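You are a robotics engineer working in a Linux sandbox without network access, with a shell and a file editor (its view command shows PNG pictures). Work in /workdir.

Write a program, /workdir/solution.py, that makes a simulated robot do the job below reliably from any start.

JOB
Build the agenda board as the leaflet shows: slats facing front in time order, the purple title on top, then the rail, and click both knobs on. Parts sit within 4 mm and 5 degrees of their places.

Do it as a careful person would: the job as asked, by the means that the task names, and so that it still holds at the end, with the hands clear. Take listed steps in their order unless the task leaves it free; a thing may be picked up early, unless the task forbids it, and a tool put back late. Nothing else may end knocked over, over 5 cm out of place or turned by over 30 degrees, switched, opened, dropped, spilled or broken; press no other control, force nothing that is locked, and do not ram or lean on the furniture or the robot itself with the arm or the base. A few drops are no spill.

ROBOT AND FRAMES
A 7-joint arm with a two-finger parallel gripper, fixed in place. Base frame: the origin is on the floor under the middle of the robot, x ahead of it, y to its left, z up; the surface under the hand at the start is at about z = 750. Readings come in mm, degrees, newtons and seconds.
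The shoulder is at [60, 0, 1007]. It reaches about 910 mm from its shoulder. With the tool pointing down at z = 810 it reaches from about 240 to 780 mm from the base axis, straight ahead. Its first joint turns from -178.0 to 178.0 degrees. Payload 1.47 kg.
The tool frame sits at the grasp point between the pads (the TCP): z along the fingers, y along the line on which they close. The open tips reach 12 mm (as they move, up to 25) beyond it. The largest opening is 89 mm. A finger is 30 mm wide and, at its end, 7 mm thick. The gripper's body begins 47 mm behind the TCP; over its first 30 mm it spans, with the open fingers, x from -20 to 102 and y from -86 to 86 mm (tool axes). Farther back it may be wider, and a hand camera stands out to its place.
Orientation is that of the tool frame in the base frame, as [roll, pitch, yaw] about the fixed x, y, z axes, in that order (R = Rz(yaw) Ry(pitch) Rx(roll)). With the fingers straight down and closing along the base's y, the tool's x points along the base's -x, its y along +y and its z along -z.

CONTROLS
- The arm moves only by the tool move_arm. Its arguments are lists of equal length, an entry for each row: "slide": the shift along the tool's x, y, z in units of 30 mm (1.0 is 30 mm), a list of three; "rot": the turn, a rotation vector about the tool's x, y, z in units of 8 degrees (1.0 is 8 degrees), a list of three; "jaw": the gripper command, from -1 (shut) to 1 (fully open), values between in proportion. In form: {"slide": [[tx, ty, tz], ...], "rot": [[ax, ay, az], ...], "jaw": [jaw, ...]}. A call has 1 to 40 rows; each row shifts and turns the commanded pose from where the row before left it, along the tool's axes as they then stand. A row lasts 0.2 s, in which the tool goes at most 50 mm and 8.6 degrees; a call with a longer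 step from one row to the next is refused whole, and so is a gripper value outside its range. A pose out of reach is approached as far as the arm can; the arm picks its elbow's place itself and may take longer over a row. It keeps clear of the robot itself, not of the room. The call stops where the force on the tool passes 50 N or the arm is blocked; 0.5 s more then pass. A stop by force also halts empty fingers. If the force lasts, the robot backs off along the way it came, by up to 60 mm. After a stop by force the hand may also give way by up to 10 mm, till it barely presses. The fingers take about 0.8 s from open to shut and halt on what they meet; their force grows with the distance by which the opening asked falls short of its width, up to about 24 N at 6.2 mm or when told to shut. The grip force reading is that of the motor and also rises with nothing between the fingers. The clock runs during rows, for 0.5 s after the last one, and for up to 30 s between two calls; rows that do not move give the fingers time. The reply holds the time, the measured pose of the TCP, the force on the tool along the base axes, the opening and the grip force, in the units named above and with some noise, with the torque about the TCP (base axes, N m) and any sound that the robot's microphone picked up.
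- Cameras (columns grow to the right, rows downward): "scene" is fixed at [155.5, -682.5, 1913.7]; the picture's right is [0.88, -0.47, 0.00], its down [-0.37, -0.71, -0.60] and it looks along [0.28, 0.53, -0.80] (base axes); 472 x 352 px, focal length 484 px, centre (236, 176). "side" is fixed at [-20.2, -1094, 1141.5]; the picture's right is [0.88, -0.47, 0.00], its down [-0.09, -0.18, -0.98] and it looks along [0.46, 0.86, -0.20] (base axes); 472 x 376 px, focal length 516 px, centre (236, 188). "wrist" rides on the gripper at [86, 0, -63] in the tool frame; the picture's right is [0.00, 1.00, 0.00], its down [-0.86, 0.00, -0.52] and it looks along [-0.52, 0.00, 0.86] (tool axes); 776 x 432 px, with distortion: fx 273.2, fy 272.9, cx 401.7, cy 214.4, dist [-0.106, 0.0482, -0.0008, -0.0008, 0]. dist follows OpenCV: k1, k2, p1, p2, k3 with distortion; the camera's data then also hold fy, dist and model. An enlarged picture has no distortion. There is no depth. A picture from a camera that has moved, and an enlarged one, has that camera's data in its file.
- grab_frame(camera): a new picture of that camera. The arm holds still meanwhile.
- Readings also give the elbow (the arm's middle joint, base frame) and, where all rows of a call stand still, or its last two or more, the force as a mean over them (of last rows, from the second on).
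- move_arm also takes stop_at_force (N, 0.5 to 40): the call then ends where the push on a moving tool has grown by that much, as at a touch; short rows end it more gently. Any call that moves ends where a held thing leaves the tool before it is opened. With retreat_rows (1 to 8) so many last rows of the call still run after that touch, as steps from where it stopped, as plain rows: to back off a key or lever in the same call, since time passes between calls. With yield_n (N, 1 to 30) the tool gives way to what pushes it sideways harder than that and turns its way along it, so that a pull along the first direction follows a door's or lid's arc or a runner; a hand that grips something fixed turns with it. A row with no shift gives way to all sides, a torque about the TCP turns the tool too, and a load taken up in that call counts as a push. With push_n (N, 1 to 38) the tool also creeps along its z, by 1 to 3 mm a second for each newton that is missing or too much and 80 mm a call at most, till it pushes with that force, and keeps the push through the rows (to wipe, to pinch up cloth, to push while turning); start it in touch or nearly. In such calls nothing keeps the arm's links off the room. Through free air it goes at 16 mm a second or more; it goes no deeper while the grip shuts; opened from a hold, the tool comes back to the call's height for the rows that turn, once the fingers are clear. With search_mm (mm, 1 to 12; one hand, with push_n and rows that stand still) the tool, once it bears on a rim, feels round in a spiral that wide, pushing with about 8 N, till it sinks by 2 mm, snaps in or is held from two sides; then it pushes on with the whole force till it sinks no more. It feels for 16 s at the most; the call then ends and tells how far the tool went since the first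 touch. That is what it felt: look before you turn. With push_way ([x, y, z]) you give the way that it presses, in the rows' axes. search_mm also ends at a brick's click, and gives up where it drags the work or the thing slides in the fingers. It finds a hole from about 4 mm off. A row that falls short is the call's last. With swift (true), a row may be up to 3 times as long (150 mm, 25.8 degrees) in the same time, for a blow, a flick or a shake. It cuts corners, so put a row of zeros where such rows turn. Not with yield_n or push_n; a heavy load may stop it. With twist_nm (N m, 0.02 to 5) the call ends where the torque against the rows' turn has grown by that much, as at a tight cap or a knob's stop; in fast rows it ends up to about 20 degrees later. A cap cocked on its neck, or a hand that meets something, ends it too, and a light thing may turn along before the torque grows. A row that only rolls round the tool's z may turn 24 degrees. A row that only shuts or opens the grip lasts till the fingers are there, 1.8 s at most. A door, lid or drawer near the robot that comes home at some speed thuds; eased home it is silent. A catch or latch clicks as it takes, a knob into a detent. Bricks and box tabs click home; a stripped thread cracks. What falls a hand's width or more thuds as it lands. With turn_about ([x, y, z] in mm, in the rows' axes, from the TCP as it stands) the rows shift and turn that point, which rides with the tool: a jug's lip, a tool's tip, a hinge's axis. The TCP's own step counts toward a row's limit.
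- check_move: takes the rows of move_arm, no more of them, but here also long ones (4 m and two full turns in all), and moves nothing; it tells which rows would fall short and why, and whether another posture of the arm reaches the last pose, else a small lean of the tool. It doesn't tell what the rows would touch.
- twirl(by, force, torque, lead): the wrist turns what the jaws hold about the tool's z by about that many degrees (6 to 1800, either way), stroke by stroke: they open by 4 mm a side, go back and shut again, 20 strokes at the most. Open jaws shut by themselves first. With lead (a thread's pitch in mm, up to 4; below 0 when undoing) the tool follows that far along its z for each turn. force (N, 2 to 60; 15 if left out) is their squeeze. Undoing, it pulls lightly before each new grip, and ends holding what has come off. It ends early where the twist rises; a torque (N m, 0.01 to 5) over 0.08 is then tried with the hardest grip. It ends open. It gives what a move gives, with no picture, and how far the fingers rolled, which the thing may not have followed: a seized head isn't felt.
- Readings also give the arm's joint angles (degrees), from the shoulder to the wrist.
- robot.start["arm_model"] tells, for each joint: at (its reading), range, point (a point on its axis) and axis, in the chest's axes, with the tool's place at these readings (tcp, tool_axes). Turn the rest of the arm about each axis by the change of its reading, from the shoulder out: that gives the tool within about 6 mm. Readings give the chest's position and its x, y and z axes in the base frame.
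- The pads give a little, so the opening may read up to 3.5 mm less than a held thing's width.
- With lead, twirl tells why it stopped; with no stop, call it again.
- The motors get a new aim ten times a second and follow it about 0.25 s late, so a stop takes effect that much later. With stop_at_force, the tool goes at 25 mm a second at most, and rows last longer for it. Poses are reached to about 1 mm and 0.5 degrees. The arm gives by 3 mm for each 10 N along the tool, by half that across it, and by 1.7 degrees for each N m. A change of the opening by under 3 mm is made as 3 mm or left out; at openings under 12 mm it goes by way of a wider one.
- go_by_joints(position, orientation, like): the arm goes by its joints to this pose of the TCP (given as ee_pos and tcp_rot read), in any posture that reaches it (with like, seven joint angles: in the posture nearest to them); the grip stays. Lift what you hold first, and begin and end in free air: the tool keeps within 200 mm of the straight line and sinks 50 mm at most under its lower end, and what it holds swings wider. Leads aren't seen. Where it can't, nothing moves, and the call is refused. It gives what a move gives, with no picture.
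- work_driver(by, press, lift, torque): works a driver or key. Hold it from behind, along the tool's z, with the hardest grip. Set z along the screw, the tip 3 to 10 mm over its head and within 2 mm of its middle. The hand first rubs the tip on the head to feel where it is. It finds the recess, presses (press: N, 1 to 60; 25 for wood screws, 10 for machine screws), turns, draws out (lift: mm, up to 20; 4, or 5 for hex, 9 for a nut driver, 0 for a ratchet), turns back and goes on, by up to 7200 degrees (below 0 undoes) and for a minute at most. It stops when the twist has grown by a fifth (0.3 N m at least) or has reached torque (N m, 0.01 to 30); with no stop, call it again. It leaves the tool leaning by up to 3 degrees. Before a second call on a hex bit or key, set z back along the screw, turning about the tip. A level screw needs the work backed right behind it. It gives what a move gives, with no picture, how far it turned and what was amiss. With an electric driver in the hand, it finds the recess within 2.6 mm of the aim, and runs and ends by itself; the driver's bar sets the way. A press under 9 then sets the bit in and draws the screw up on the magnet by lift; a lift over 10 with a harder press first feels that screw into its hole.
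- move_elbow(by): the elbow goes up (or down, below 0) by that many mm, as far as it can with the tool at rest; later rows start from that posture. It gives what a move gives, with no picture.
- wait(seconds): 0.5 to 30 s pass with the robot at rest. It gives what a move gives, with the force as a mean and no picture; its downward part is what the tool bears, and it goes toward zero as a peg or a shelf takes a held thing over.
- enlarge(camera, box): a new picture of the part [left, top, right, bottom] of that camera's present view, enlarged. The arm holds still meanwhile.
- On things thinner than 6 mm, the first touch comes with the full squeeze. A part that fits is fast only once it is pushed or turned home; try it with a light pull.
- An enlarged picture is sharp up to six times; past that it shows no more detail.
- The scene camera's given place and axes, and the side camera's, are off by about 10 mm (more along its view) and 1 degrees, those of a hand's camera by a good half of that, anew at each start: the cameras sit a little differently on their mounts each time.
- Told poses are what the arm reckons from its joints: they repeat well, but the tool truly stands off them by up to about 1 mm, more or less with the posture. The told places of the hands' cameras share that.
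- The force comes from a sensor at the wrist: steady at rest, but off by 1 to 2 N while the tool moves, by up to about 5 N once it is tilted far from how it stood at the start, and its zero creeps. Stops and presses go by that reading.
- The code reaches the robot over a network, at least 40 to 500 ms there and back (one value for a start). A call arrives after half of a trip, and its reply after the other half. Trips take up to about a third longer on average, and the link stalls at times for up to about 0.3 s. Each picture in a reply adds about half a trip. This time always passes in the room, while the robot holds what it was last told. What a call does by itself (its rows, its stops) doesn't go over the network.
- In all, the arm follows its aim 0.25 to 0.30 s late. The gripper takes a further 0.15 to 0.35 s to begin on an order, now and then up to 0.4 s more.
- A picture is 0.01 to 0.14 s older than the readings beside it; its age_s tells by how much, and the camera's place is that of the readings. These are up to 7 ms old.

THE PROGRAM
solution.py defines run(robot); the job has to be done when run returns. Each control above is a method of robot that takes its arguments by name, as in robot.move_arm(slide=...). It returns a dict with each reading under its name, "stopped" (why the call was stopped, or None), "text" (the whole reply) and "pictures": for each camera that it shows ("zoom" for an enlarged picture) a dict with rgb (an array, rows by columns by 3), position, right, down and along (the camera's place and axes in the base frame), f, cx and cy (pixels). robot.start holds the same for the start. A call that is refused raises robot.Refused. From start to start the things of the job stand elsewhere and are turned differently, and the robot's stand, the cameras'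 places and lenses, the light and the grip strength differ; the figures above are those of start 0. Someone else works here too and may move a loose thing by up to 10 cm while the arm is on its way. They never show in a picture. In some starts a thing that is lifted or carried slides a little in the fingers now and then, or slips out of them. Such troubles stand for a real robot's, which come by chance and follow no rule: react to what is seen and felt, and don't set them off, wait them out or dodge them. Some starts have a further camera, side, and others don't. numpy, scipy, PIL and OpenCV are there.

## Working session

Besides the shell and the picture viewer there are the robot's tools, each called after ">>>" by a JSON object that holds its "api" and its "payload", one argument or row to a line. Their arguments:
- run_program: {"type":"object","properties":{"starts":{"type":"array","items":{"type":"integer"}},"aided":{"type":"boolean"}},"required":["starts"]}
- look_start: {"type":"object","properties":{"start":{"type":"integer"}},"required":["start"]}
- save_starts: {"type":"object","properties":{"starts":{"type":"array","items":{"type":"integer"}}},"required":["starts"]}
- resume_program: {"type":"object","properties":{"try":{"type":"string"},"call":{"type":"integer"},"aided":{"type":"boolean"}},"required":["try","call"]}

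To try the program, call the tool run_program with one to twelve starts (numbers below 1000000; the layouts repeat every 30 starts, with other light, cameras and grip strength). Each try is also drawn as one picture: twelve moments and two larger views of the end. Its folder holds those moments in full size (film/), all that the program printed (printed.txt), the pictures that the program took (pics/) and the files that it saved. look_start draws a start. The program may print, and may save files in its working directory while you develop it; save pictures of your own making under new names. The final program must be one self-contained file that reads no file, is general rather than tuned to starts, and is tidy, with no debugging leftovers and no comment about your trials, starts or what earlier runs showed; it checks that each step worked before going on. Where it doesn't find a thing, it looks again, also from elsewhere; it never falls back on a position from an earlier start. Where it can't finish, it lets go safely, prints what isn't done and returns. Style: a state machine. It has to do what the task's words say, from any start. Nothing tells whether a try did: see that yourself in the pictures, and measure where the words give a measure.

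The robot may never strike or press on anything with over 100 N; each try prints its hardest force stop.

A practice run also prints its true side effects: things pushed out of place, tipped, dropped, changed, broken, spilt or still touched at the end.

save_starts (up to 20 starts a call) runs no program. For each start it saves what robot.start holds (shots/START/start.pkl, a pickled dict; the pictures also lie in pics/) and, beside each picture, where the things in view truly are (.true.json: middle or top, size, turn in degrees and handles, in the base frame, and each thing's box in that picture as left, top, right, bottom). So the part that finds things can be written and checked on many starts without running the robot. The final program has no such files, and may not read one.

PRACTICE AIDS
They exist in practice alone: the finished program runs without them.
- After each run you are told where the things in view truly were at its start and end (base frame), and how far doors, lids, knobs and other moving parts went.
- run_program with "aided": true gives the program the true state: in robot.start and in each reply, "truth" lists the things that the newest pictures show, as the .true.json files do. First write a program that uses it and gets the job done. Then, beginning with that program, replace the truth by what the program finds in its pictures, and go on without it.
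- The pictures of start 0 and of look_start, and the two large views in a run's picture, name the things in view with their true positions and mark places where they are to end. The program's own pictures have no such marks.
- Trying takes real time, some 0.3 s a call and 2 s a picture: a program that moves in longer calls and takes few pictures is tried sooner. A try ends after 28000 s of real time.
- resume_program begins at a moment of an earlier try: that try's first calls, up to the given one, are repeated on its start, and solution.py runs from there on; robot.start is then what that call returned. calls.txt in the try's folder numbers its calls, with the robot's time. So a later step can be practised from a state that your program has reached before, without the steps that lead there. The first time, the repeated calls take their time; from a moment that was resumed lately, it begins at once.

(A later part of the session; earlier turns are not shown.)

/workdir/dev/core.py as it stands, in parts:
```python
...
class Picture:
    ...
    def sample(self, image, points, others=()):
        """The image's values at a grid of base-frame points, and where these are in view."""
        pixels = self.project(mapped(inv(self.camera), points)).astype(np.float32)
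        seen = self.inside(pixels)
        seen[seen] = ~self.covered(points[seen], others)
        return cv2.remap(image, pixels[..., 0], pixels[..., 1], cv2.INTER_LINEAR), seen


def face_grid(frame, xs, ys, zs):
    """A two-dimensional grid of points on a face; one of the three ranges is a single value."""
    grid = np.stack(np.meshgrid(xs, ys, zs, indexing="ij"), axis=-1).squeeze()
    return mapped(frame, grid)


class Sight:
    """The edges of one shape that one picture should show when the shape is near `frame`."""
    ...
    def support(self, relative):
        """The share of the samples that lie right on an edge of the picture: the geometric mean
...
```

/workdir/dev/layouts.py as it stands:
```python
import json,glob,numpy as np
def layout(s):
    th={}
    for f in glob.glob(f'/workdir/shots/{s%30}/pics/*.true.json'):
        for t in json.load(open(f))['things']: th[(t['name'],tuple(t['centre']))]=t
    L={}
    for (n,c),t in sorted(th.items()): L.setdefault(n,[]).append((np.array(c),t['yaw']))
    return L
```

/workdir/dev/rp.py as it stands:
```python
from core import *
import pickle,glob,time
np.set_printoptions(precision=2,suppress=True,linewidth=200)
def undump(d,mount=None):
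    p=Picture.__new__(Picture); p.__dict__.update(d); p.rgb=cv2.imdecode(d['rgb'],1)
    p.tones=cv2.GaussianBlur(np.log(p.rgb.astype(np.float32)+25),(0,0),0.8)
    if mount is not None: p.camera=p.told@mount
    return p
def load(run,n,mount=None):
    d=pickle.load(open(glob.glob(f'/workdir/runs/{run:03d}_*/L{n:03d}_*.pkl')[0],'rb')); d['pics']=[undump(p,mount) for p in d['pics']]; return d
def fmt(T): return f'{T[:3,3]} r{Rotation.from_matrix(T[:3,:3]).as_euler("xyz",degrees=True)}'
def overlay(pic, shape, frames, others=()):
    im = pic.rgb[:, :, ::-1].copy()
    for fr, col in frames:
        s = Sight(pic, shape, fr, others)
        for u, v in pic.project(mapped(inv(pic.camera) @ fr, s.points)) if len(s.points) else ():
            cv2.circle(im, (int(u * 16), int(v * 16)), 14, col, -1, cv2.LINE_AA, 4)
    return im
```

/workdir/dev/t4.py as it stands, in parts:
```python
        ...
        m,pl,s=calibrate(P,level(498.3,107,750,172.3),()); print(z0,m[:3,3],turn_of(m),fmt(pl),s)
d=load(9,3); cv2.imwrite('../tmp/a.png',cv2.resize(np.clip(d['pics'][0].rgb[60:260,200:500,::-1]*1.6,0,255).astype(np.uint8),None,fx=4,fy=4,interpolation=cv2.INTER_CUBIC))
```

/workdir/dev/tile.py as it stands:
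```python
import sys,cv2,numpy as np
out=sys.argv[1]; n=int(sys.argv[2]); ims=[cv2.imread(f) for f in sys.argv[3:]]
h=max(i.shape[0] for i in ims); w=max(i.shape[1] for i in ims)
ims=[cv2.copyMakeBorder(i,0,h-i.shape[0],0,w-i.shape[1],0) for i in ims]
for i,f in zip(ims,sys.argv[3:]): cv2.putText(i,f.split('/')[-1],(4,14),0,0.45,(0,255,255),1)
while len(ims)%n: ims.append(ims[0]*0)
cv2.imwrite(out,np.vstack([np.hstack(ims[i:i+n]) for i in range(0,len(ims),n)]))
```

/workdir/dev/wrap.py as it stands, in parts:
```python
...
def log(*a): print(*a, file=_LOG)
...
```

```bash
cd /workdir; echo 14; tail -9 runs/013_start14/log.txt | cut -c1-220; echo 9; grep -v '^   #\|truth\|route' runs/013_start9/log.txt | cut -c1-150 | head -12; echo 15; awk '/== FIND yellow/,0' runs/013_start15/log.txt | cut -c1-200; echo 19; awk '/== PICK post/{n++} n==2' runs/013_start19/log.txt | cut -c1-200 | head -34
```

```text
14
  L002_PLINTH sup 0.51 d [ -1.43 -28.3    1.65] r [-0.15  0.1   1.5 ] at [381.43 760.08 751.65] r[  -0.15    0.1  -179.54] 1.4s
  route [array([ 176.,  607., 1043.])] 0.0s
   #10 22.4 move22  [173.6, 606.7, 1047.2] [-177.8, -36.8, -24.0] F[-2.1, -25.9, 0.8] w85.6 j[85, 46, 20, 43, -48, 109, 116] e[64, 247, 1174]  
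   #11 23.7 move3  [173.9, 607.2, 1046.8] [-177.3, -36.7, -24.0] F[-2.2, -27.4, 0.1] w85.3 j[84, 46, 21, 45, -48, 108, 116] e[65, 245, 1177]  
   #12 24.7 move1  [173.9, 610.2, 1052.4] [-173.9, -35.9, -25.9] F[0.5, -12.6, 6.0] w84.5 j[86, 42, 16, 49, -44, 103, 118] e[64, 234, 1191]  stopped in row 1: the force on the tool passed its limit at 65 N (the 
!! TROUBLE STUDY the arm fell short
== RECOVER  call 12 real 22
== FINISH  call 12 real 22
END real 22 sim 24.7
9
== SURVEY  call 0 real 0
== STUDY  call 5 real 8
  spot dark (419,14,16;0.51) (522,45,16;0.25) (318,-26,23;0.21) (640,-475,8;0.18) (590,563,0;0.18) (224,442,86;0.16) (309,519,101;0.16) (714,-396,70;0
  L001_PLINTH sup 0.59 d [ 1.94 -3.79 -1.97] r [0.43 0.   4.18] at [421.83  10.58 748.03] r[ 0.43 -0.01 19.74] 3.2s
  L002_PLINTH sup 0.87 d [-4.95 22.96 -7.34] r [0.16 0.26 3.94] at [407.96  34.38 742.66] r[ 0.17  0.26 19.51] 4.8s
  L003_PLINTH sup 0.91 d [ 4.87  5.35 -7.67] r [-0.8   0.11  3.99] at [422.29  19.76 742.34] r[-0.8   0.13 19.55] 4.3s
  L004_PLINTH sup 0.76 d [20.88 16.39 -6.36] r [-0.17 -1.06  4.02] at [435.06  35.   743.64] r[-0.21 -1.05 19.58] 3.8s
  calib [ -5.04   1.7  -10.65] [-0.19 -0.95  0.17] [420.66  30.97 749.94] r[ 0.    0.   19.28] 0.24
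  L005_PLINTH sup 0.38 d [ 9.28 -1.01  0.48] r [-0.27 -0.41  4.02] at [531.59  46.9  750.48] r[-0.28 -0.4  19.59] 3.3s
  L006_PLINTH sup 0.26 d [11.6  -0.85  0.77] r [ 0.06 -0.14 -3.68] at [329.41 -21.93 750.77] r[ 0.07 -0.14 19.66] 2.7s
  L007_PLINTH sup 0.16 d [-27.09 -17.6    0.07] r [-0.01  0.03  2.31] at [ 615.5  -496.09  750.07] r[-0.01  0.03 10.09] 1.0s
  L008_PLINTH sup 0.08 d [20.21 19.5  -0.17] r [-0.12 -0.1   0.37] at [609.74 582.46 749.83] r[-0.12 -0.1   0.37] 1.0s
15
== FIND yellow call 116 real 256
  route [array([ 522.,  264., 1035.])] 0.0s
   #117 221.9 move5  [522.4, 263.4, 1035.3] [179.9, -32.7, 30.0] F[0.5, 0.4, -0.1] w88.8 j[33, -10, -3, 130, -1, 28, 0] e[61, -3, 1305]  
   #118 enlarge [373, 78, 539, 213] (436, 776, 3) f843.4
  L032_SLAT sup 0.76 d [-8.35  2.86 -0.57] r [0.14 0.   0.19] at [677.82 276.12 755.43] r[  0.14   0.   -96.73] 0.6s
== PLAN yellow call 118 real 258
  grasp [-8.    0.   33.62] r[180. -20. 180.] cost 2.6 final True
== PICK yellow call 118 real 258
   #119 224.4 move1  [522.5, 263.2, 1035.3] [-180.0, -32.9, 29.9] F[0.4, 0.0, 0.0] w18.1 j[33, -10, -3, 130, -1, 27, 0] e[60, -3, 1305]  
  route [array([679., 284., 823.])] 0.0s
   #120 226.8 move9  [679.9, 283.5, 823.9] [179.7, -20.1, 83.5] F[0.7, 0.6, 0.4] w18.1 j[21, 44, -2, 80, 25, 49, -79] e[286, 86, 1181]  
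   #121 enlarge [340, 59, 470, 300] (436, 776, 3) f479.6
  L033_SLAT sup 1.00 d [ 0.56 -0.21  0.09] r [-0.09  0.    0.04] at [677.53 275.59 755.52] r[  0.05   0.   -96.69] 0.0s
   #122 229.2 move8 4 [679.3, 284.1, 789.1] [179.7, -20.2, 83.4] F[0.3, 0.0, -0.2] w18.1 j[22, 47, -3, 81, 28, 46, -82] e[293, 92, 1167]  
   #123 230.5 move1  [679.2, 284.2, 789.0] [179.7, -20.2, 83.3] F[0.4, 0.3, -0.2] w5.1 j[22, 47, -3, 81, 28, 46, -82] e[293, 92, 1167]  
   #124 232.4 move7 12 [679.1, 283.9, 823.4] [179.7, -20.2, 83.4] F[0.4, 0.3, -0.2] w0.0 j[22, 44, -3, 81, 27, 49, -80] e[285, 89, 1181]  stopped in row 7: the held thing left the tool; the commanded 
     truth yellow slat (678.0, 278.0, 768.0) -97.0 0
!! TROUBLE PICK the yellow did not come free
== RECOVER yellow call 124 real 267
== FINISH yellow call 124 real 267
END real 267 sim 232.4
19
== PICK post call 35 real 125
   #36 82.1 move1  [577.6, -73.9, 1049.2] [-179.9, -17.0, -7.9] F[0.0, -0.2, -0.1] w39.9 j[-17, -5, 9, 114, 1, 54, -1] e[89, -1, 1303]  
  route [array([ 740., -171., 1010.])] 0.0s
   #37 83.8 move5  [739.8, -170.5, 1009.2] [180.0, -20.0, -28.1] F[-0.3, 0.3, 0.1] w39.9 j[-15, 31, 4, 74, -9, 56, 19] e[251, -48, 1230]  
   #38 enlarge [320, 191, 449, 293] (436, 776, 3) f1147.2
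  L013_POST sup 0.89 d [ 0.3   0.21 -0.79] r [-0.08 -0.01 -0.02] at [ 739.55 -170.96  755.16] r[  -0.04   -0.04 -118.08] 0.3s
   #39 87.9 move14 4 [738.8, -170.8, 942.5] [180.0, -20.0, -28.0] F[0.2, 0.0, 0.3] w39.9 j[-15, 33, 3, 82, -9, 46, 21] e[257, -50, 1224]  
   #40 89.3 move1  [738.8, -171.0, 942.7] [-180.0, -20.1, -28.1] F[0.1, -0.2, 0.5] w24.1 j[-15, 33, 3, 82, -9, 46, 21] e[257, -50, 1224]  
   #41 91.6 move8 12 [738.8, -170.9, 982.0] [-180.0, -20.1, -28.0] F[0.0, -0.2, -1.0] w24.1 j[-15, 31, 3, 78, -9, 52, 20] e[252, -48, 1230]  
     truth grooved post (739.0, -172.0, 888.0) -118.0 0
== CARRY post call 41 real 133
  route [array([ 486.,  -43., 1032.]), array([436.,   6., 982.])] 0.0s
   #42 95.3 move15  [485.3, -43.6, 1031.9] [-179.8, -20.5, 84.6] F[0.0, 0.4, -1.9] w24.1 j[-32, -8, 15, 116, 22, 78, -108] e[76, 6, 1304]  
     truth grooved post (485.0, -42.0, 935.0) -5.0 2
     truth post block (708.0, -189.0, 768.0) -103.0 0
   #43 96.5 move3  [435.9, 5.4, 982.9] [179.6, -19.8, 84.7] F[0.1, -0.9, 2.0] w24.1 j[-33, -20, 20, 134, 28, 70, -110] e[27, 43, 1300]  
     truth grooved post (436.0, 1.0, 886.0) -5.0 3
== INSERT post call 43 real 139
   #44 enlarge [326, 145, 456, 231] (436, 776, 3) f1365.7
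   #45 enlarge [304, 201, 434, 384] (436, 776, 3) f622.1
  L014_POST sup 0.30 d [-0.34 -0.8   0.06] r [ 0.03 -0.21 -0.09] at [436.72   4.11 795.51] r[-0.51 -0.27 -5.33] 0.4s
  L015_POST sup 0.65 d [-0.79 -0.74  3.46] r [ 0.03 -1.94 -0.1 ] at [436.21  -1.98 792.22] r[-2.25 -0.27 -5.31] 1.5s
  L016_PLINTH sup 0.95 d [-0.37 -0.34  0.01] r [ 0.   -0.01  0.03] at [545.35  36.61 749.83] r[ 0.   -0.01 -5.24] 0.2s
   #46 100.3 move3  [440.0, 46.3, 979.9] [179.9, -21.9, 84.8] F[-0.5, -0.9, -1.0] w24.1 j[-30, -19, 22, 134, 32, 68, -107] e[25, 43, 1299]  
     truth grooved post (438.0, 27.0, 886.0) -5.0 16
   #47 101.3 move2  [440.8, 46.7, 980.9] [179.9, -22.1, 84.8] F[-0.5, -0.1, -1.3] w24.1 j[-30, -19, 22, 134, 32, 68, -107] e[25, 43, 1300]  
     truth grooved post (439.0, 28.0, 886.0) -5.0 15
   #48 103.4 move7 5 [441.2, 46.6, 945.5] [179.8, -21.9, 84.8] F[-0.2, -1.3, -0.8] w24.1 j[-29, -17, 23, 138, 33, 62, -108] e[36, 37, 1301]  
     truth grooved post (438.0, 18.0, 855.0) -5.0 23
   #49 104.7 move1  [441.1, 46.6, 946.6] [-179.7, -22.2, 84.6] F[-0.1, 0.0, -0.6] w39.6 j[-29, -17, 23, 138, 32, 63, -108] e[37, 36, 1302]  
     truth grooved post (438.0, 24.0, 797.0) -5.0 78
   #50 106.1 move4  [440.6, 46.3, 1011.1] [180.0, -22.1, 84.6] F[-0.3, 0.1, -0.2] w39.6 j[-29, -20, 20, 131, 30, 73, -105] e[19, 43, 1299]  
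     truth grooved post (437.0, 9.0, 792.0) -5.0 72
== CHECK blue call 50 real 153
```

```bash
cd /workdir; grep 'spot dark' runs/01[123]*/log.txt | cut -c1-130; python3 dev/tile.py tmp/a.png 2 runs/013_start14/pics/003_wrist.png runs/013_start14/pics/00[5-9]_wrist.png runs/013_start14/pics/000_scene.png runs/013_start14/pics/000_side.png; ls runs/013_start14/pics
```

```text
runs/011_start0/log.txt:  spot dark (497,117,171;0.60) (603,98,171;0.32) (389,131,171;0.25) (608,539,0;0.15) (308,491,101;0.14) 1.
runs/012_start3/log.txt:  spot dark (494,719,0;0.69) (552,262,156;0.68) (245,719,0;0.59) (359,719,0;0.57) (452,304,156;0.32) (647,
runs/012_start4/log.txt:  spot dark (591,157,171;0.76) (484,171,171;0.35) (701,140,171;0.34) (554,623,0;0.24) (726,-365,78;0.18) (
runs/012_start6/log.txt:  spot dark (558,144,62;0.77) (505,50,62;0.37) (611,238,62;0.35) (554,620,0;0.22) (656,-418,0;0.19) (323,5
runs/012_start7/log.txt:  spot dark (603,159,171;0.69) (496,172,171;0.34) (710,145,171;0.27) (560,605,0;0.23) (703,-440,78;0.22) (
runs/012_start9/log.txt:  spot dark (419,14,16;0.51) (522,45,16;0.25) (318,-26,23;0.21) (592,563,0;0.18) (634,-476,8;0.17) (224,44
runs/013_start11/log.txt:  spot dark (586,26,0;0.88) (478,25,179;0.40) (694,23,0;0.35) (799,57,16;0.18) (931,65,179;0.18) (610,539
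runs/013_start12/log.txt:  spot dark (584,54,148;0.68) (674,-6,148;0.28) (494,114,148;0.28) (916,-16,0;0.19) (694,-424,93;0.14) (8
runs/013_start13/log.txt:  spot dark (634,163,140;0.63) (719,96,140;0.33) (546,225,140;0.26) (550,620,0;0.24) (314,569,101;0.20) (
runs/013_start14/log.txt:  spot dark (490,730,179;0.74) (379,732,179;0.60) (511,236,62;0.59) (250,734,179;0.58) (459,142,62;0.30) 
runs/013_start15/log.txt:  spot dark (482,29,0;0.45) (374,26,0;0.24) (591,36,8;0.22) (931,23,179;0.18) (851,101,86;0.15) (701,-592
runs/013_start19/log.txt:  spot dark (542,40,171;0.69) (435,54,171;0.35) (650,27,171;0.32) (205,-307,8;0.22) (760,29,179;0.17) (60
runs/013_start3/log.txt:  spot dark (497,719,0;0.70) (552,262,156;0.69) (242,719,0;0.59) (362,719,0;0.58) (452,304,156;0.32) (647,
runs/013_start6/log.txt:  spot dark (558,144,62;0.77) (505,50,62;0.38) (611,238,62;0.35) (556,620,0;0.22) (656,-418,0;0.19) (308,5
runs/013_start7/log.txt:  spot dark (603,159,171;0.70) (496,172,171;0.35) (710,145,171;0.26) (560,605,0;0.23) (700,-440,78;0.22) (
runs/013_start9/log.txt:  spot dark (419,14,16;0.51) (522,45,16;0.25) (318,-26,23;0.21) (640,-475,8;0.18) (590,563,0;0.18) (224,44
000_scene.json
000_scene.png
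000_side.json
000_side.png
000_wrist.json
000_wrist.png
003_wrist.json
003_wrist.png
006_wrist.json
006_wrist.png
009_zoom.json
009_zoom.png
011_zoom.json
011_zoom.png
```

View /workdir/runs/013_start14/film.png

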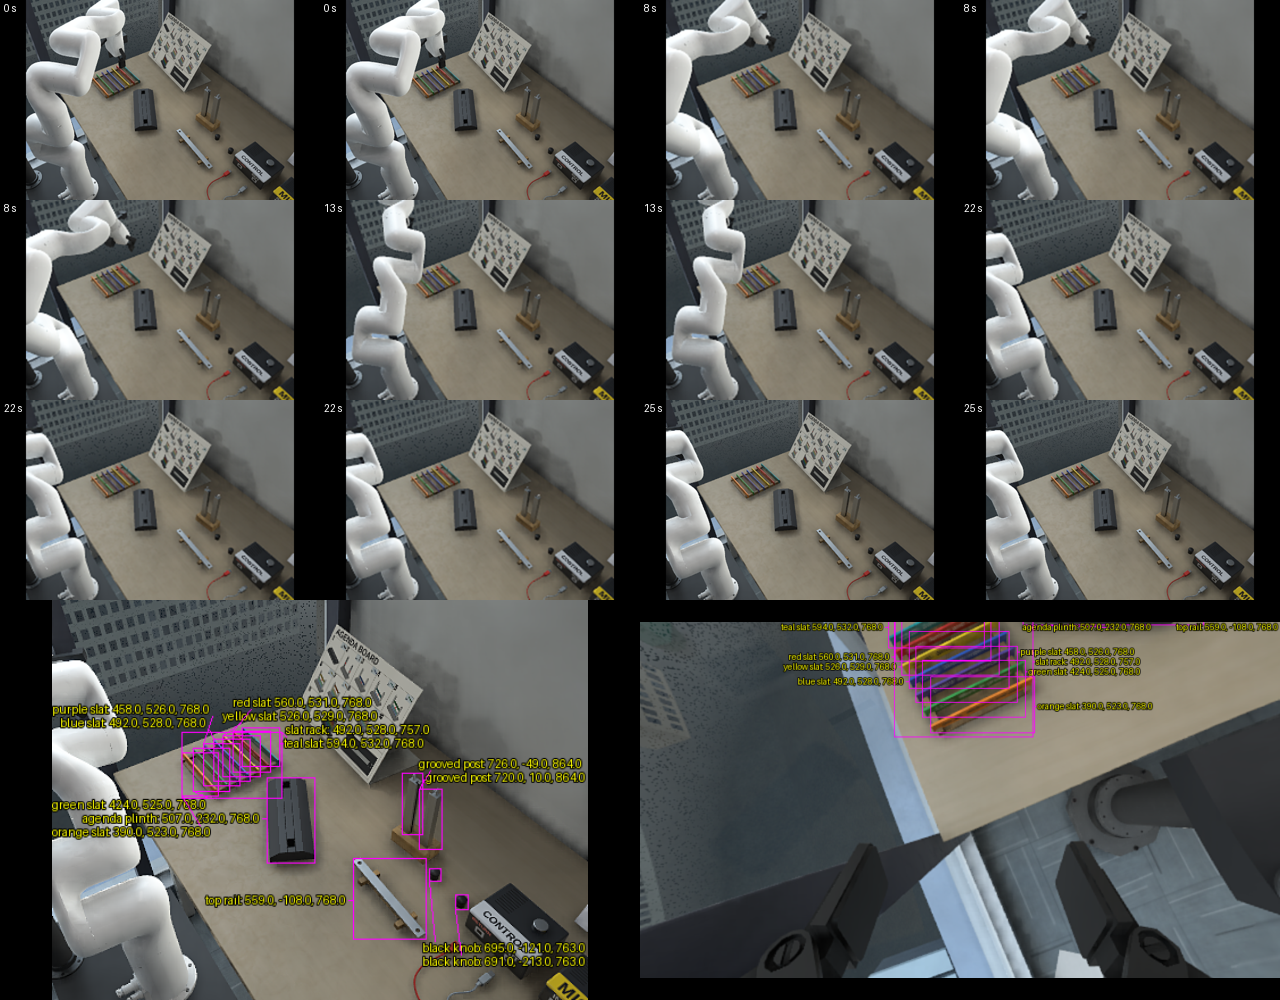

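```bash
cd /workdir/dev; cat > t9.py <<'E'
from rp import *
import sys,json
xs,ys=np.arange(100,1150,4.),np.arange(-800,950,4.)
ims=[]
for r in sys.argv[1:]:
    P=[undump(d) for d in pickle.load(open(glob.glob(f'../runs/{r}/survey1.pkl')[0],'rb'))]
    g=face_grid(np.eye(4),xs,ys,[750.]); im=np.zeros(g.shape,np.uint8)
    for k,p in enumerate(P):
        v,s=p.sample(p.rgb,g); m=s&((g[...,1]>50)|(k==0)|(im.sum(-1)==0)); im[m]=v[m]
    im=np.ascontiguousarray(im[::-1,::-1,::-1])
    for y in range(-800,950,100): cv2.line(im,(len(ys)-1-(y+800)//4,0),(len(ys)-1-(y+800)//4,8 if y else 20),(0,255,255))
    for x in range(100,1150,100): cv2.line(im,(0,len(xs)-1-(x-100)//4),(8 if x%500 else 20,len(xs)-1-(x-100)//4),(0,255,255))
    cv2.putText(im,r,(4,34),0,.45,(0,255,255)); ims.append(im)
while len(ims)%3: ims.append(ims[0]*0)
cv2.imwrite('../tmp/a.png',np.vstack([np.hstack(ims[i:i+3]) for i in range(0,len(ims),3)]))
E
python3 t9.py 011_start0 013_start3 013_start9 013_start11 013_start14 013_start15
python3 - <<'E'
from layouts import *
for s in range(30):
    L=layout(s); print(s,[ (k[:6],L[k][0][0][:2].astype(int).tolist()) for k in ('red plug','control unit','slat rack','agenda board leaflet') if k in L],end='\n' if s%2 else ' ')
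E
```

```text
0 [('slat r', [540, 317])] 1 [('slat r', [534, 413])]
2 [('red pl', [598, -185])] 3 [('red pl', [598, -285])]
4 [('slat r', [492, 364])] 5 []
6 [] 7 []
8 [('red pl', [598, -335])] 9 [('slat r', [558, 377])]
10 [('red pl', [598, -385])] 11 []
12 [('agenda', [883, 106])] 13 [('red pl', [598, -385])]
14 [('slat r', [492, 528])] 15 []
16 [('slat r', [608, 243])] 17 []
18 [] 19 [('red pl', [598, -485])]
20 [('slat r', [642, 276])] 21 []
22 [('slat r', [509, 392])] 23 []
24 [('slat r', [482, 328])] 25 [('slat r', [592, 418])]
26 [('red pl', [598, -435])] 27 [('slat r', [544, 285])]
28 [('slat r', [643, 214])] 29 [('slat r', [559, 344])]
```

View /workdir/tmp/a.png

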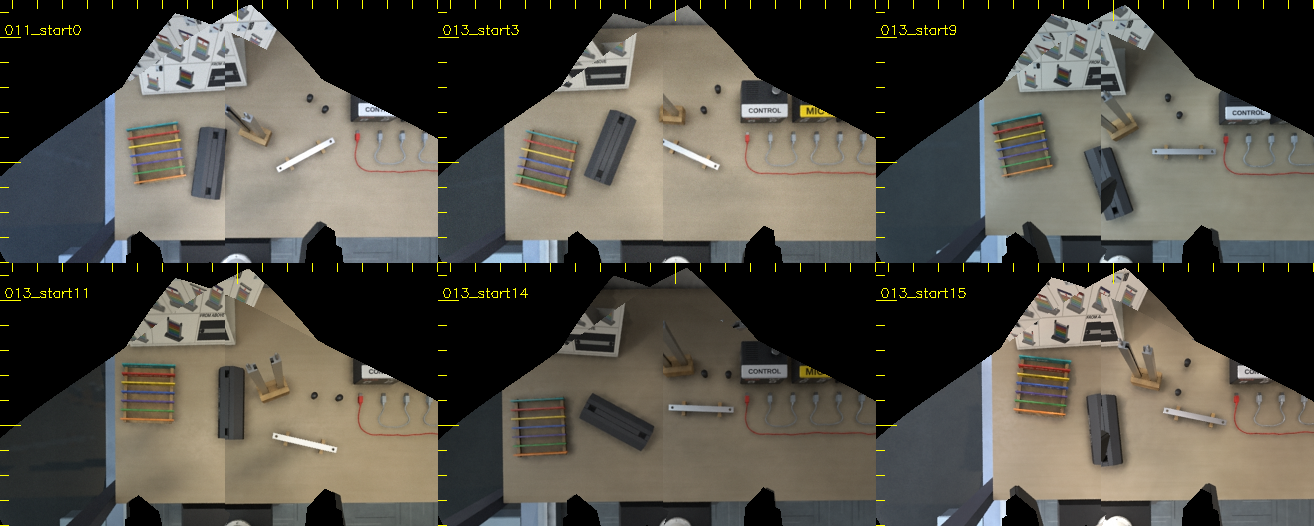

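```bash
cd /workdir; cat > dev/scan.py <<'E'
# per run: low supports, big in-hand shifts, troubles, stops
import sys,glob,re
for pat in sys.argv[1:]:
  for f in sorted(glob.glob(f'/workdir/runs/{pat}/log.txt'),key=lambda f:int(re.findall(r'start(\d+)',f)[0])):
    st='';out=[];el=0
    for l in open(f):
        if l.startswith('=='): st=' '.join(l.split()[1:3])
        m=re.match(r'  (L\d+)_(\w+) sup ([\d.]+) d \[(.*?)\] r \[(.*?)\]',l)
        if m:
            d=[float(x) for x in m[4].split()]; r=[float(x) for x in m[5].split()]
            if float(m[3])<.6 and not (st.startswith('FIND post')): out.append(f'{st}:{m[1]}={m[3]}')
            elif st.split()[0] in('INSERT','CARRY','PICK','CHECK','GAUGE') and (max(map(abs,d))>2.8 or max(map(abs,r))>2.2): out.append(f'{st}:{m[1]} d{[round(x) for x in d]} r{[round(x) for x in r]}')
        if l.startswith('!!'): out.append(l.strip())
        if 'left the tool' in l or 'passed its limit' in l or 'blocked' in l or 'thud' in l: out.append(st+':'+l.split()[0]+l[l.rfind(']')+1:].rstrip()[:60])
        if ' move0 ' in l: el+=1
        if l.startswith('END'): out.append(l.strip())
    print(f.split('/')[-2],f'elbow{el}',' | '.join(out))
E
python3 dev/scan.py '013*'; grep -B6 'fell short' runs/013_start3/log.txt | cut -c1-190
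```

```text
013_start3 elbow17 STUDY call:L001=0.26 | INSERT green:L031=0.50 | INSERT green:L032=0.50 | CHECK orange:L039 d[5, 0, 0] r[0, 0, 0] | CHECK red:L044 d[-3, 0, 0] r[0, 0, 0] | INSERT knob:L064=0.58 | FIND knob:L068=0.31 | FIND knob:L069=0.35 | FIND knob:L070=0.39 | FIND knob:L071=0.33 | FIND knob:L072=0.49 | FIND knob:L073=0.46 | !! TROUBLE CHECK the arm fell short | END real 524 sim 532.7
013_start6 elbow8 CHECK orange:L038 d[4, 1, 0] r[0, 0, 0] | INSERT red:L047=0.50 | INSERT red:L048=0.50 | INSERT knob:L064=0.53 | INSERT knob:L070=0.52 | END real 532 sim 522.3
013_start7 elbow11 FIND orange:L037=0.32 | FIND rail:L053=0.54 | INSERT knob:L062=0.58 | END real 523 sim 566.1
013_start9 elbow2 STUDY call:L001=0.59 | STUDY call:L005=0.38 | STUDY call:L006=0.26 | STUDY call:L007=0.16 | STUDY call:L008=0.08 | STUDY call:L009=0.14 | STUDY call:L010=0.24 | STUDY call:L011=0.12 | !! TROUBLE STUDY the plinth was not found | END real 83 sim 61.7
013_start11 elbow1 CHECK orange:L038 d[3, 1, 0] r[0, 0, 0] | CHECK red:L043 d[4, 0, 0] r[0, 0, 0] | FIND knob:L066=0.28 | INSERT knob:L069 d[0, 0, -1] r[0, 2, 0] | END real 477 sim 464.1
013_start12 elbow10 INSERT blue:L019=0.56 | INSERT blue:L020=0.56 | FIND teal:L023=0.59 | PICK teal:L024 d[3, 0, 0] r[0, 0, 0] | INSERT knob:L062=0.52 | INSERT knob:L063=0.55 | INSERT knob:L070=0.57 | END real 501 sim 496.7
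013_start13 elbow8 STUDY call:L001=0.58 | INSERT blue:L020=0.50 | INSERT blue:L021=0.50 | INSERT green:L033=0.50 | INSERT purple:L053=0.53 | INSERT purple:L054=0.53 | PICK rail:L058=0.51 | INSERT rail:L059 d[1, 1, 3] r[0, -1, 0] | INSERT rail:L060 d[1, 1, 3] r[0, -1, 0] | FIND knob:L063=0.00 | FIND knob:L064=0.53 | INSERT knob:L066=0.55 | INSERT knob:L073=0.59 | END real 500 sim 501.8
013_start14 elbow0 STUDY call:L001=0.31 | STUDY call:L002=0.51 | STUDY call:#12  stopped in row 1: the force on the tool passed its limit a | !! TROUBLE STUDY the arm fell short | END real 22 sim 24.7
013_start15 elbow2 PICK yellow:#124  stopped in row 7: the held thing left the tool; the comman | !! TROUBLE PICK the yellow did not come free | END real 267 sim 232.4
013_start19 elbow2 INSERT post:L014=0.30 | INSERT post:L015 d[-1, -1, 3] r[0, -2, 0] | CHECK blue:L017=0.04 | PICK blue:L019=0.45 | !! TROUBLE PICK the blue is no longer there | END real 166 sim 124.0
   #291 527.0 move1  [453.6, 309.5, 1026.3] [-179.1, -19.2, -22.7] F[-0.4, 0.1, -0.3] w88.4 j[144, 12, -104, 114, -6, 60, 66] e[50, 70, 1296]  
  route [array([ 399.,  195., 1030.])] 0.0s
   #292 529.7 move10  [404.8, 207.2, 1028.5] [-179.5, -43.9, 25.6] F[0.2, 0.4, -0.2] w88.4 j[175, 51, -141, 158, 56, 29, -33] e[-140, 49, 1222]  
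   #293 530.6 move0  [404.9, 207.5, 1028.6] [-179.6, -43.8, 25.6] F[0.1, 0.3, -0.2] w88.4 j[175, 51, -141, 158, 56, 29, -33] e[-139, 49, 1222]  
   #294 531.9 move3  [404.9, 207.4, 1028.6] [-179.6, -43.8, 25.6] F[0.2, 0.4, -0.2] w88.4 j[175, 51, -141, 158, 56, 29, -33] e[-139, 49, 1222]  
   #295 532.7 move2  [404.9, 207.4, 1028.6] [-179.6, -43.8, 25.6] F[0.3, 0.4, -0.2] w88.4 j[175, 51, -141, 158, 56, 29, -33] e[-139, 49, 1222]  
!! TROUBLE CHECK the arm fell short
```

```bash
cd /workdir; grep 'spot black\|L06[0-9]_KNOB\|L07._KNOB' runs/013_start3/log.txt | cut -c1-170; grep 'spot black' runs/013_start13/log.txt; cd dev; cat > ov.py <<'E'
# overlays of all pictures of given locate records: ov.py run:Lnnn ...
from rp import *
import core,sys
ims=[]
for a in sys.argv[1:]:
    r,n=a.split(':'); f=glob.glob(f'/workdir/runs/{r}/L{int(n):03d}_*.pkl')[0]; d=pickle.load(open(f,'rb')); sh=getattr(core,d['shape'])
    for p in map(undump,d['pics']):
        im=overlay(p,sh,[(d['guess'],(0,0,255)),(d['at'],(0,255,0))],d['others'])
        cv2.putText(im,f"{a} {Sight(p,sh,d['at'],d['others']).support(inv(p.camera)@d['at']):.2f}",(4,14),0,.5,(0,255,255)); ims.append(cv2.resize(im,(776,436)))
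n=2 if len(ims)<=6 else 3
if n==3: ims=[cv2.resize(i,(517,290),interpolation=cv2.INTER_AREA) for i in ims]
while len(ims)%n: ims.append(ims[0]*0)
cv2.imwrite('../tmp/a.png',np.vstack([np.hstack(ims[i:i+n]) for i in range(0,len(ims),n)]))
E
python3 ov.py 013_start3:31 013_start13:63 013_start13:58 013_start3:72 013_start19:19
```

```text
  spot black (706,-118,0;0.57) (662,-268,0;0.40) (662,-472,0;0.38) (782,-274,0;0.29) (658,-538,0;0.25) (794,-295,0;0.17) (794,431,0;0.15) (796,-169,0;0.14) 1.9s
  L062_KNOB sup 0.70 d [-1.38  0.08 -0.06] r [-0.  0.  0.] at [ 705.12 -117.92  749.94] r[-0.  0. -0.] 0.3s
  L063_KNOB sup 0.94 d [-0.34  0.38  0.03] r [-0.03 -0.04 -0.  ] at [ 704.9  -117.47  749.96] r[ -0.03  -0.04 -15.  ] 0.3s
  L064_KNOB sup 0.58 d [ 0.07  0.74 -0.66] r [-0.   -0.89  0.  ] at [631.16 231.76 981.99] r[ -0.19   0.85 -22.05] 0.3s
  L065_KNOB sup 0.78 d [-0.76  0.87 -0.27] r [0.03 0.37 0.  ] at [631.   231.71 981.6 ] r[ -0.16  -0.42 -22.05] 0.4s
  L067_KNOB sup 0.82 d [ 0.33 -0.26 -0.23] r [0.   0.02 0.  ] at [657.47 222.75 963.22] r[  0.     0.02 157.88] 0.2s
  L068_KNOB sup 0.31 d [ 4.35 -5.68  0.  ] r [ 0. -0.  0.] at [ 665.85 -273.68  750.  ] r[ 0. -0. -0.] 0.2s
  L069_KNOB sup 0.35 d [18.53 -5.42  0.02] r [-0.01  0.01  0.  ] at [ 680.03 -477.42  750.02] r[-0.01  0.01 -0.  ] 0.2s
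  L070_KNOB sup 0.39 d [0.16 2.1  0.02] r [-0. -0.  0.] at [ 781.66 -271.91  750.02] r[-0. -0.  0.] 0.2s
  L071_KNOB sup 0.33 d [20.96  7.25  0.01] r [0.   0.01 0.  ] at [ 679.46 -530.75  750.01] r[0.   0.01 0.  ] 0.2s
  L072_KNOB sup 0.49 d [-19.08  21.94  -0.01] r [0. 0. 0.] at [ 774.42 -273.06  749.99] r[0. 0. 0.] 0.2s
  L073_KNOB sup 0.46 d [ 9.38  0.76 -0.02] r [-0. -0.  0.] at [802.88 431.76 749.98] r[-0. -0.  0.] 0.3s
  L074_KNOB sup 0.77 d [-9.99 -4.09 -0.07] r [ 0. -0.  0.] at [ 786.51 -173.09  749.93] r[ 0. -0. -0.] 0.2s
  L075_KNOB sup 0.86 d [-1.24  0.07  0.06] r [ 0.02 -0.06 -0.  ] at [ 785.35 -172.7   749.99] r[  0.03  -0.06 -15.  ] 0.2s
  L076_KNOB sup 0.80 d [-0.51  0.78 -0.33] r [0.02 1.08 0.  ] at [428.4  314.9  983.52] r[  0.32  -1.13 -22.26] 0.2s
  L077_KNOB sup 0.80 d [-0.5   0.78 -0.33] r [0.02 1.08 0.  ] at [428.4  314.9  983.52] r[  0.32  -1.13 -22.26] 0.2s
  spot black (668,-367,0;0.48) (724,-262,0;0.40) (616,-196,0;0.40) (680,584,0;0.28) (668,-577,0;0.27) (566,284,0;0.24) (782,-370,0;0.22) (694,-367,0;0.22) 1.7s
```

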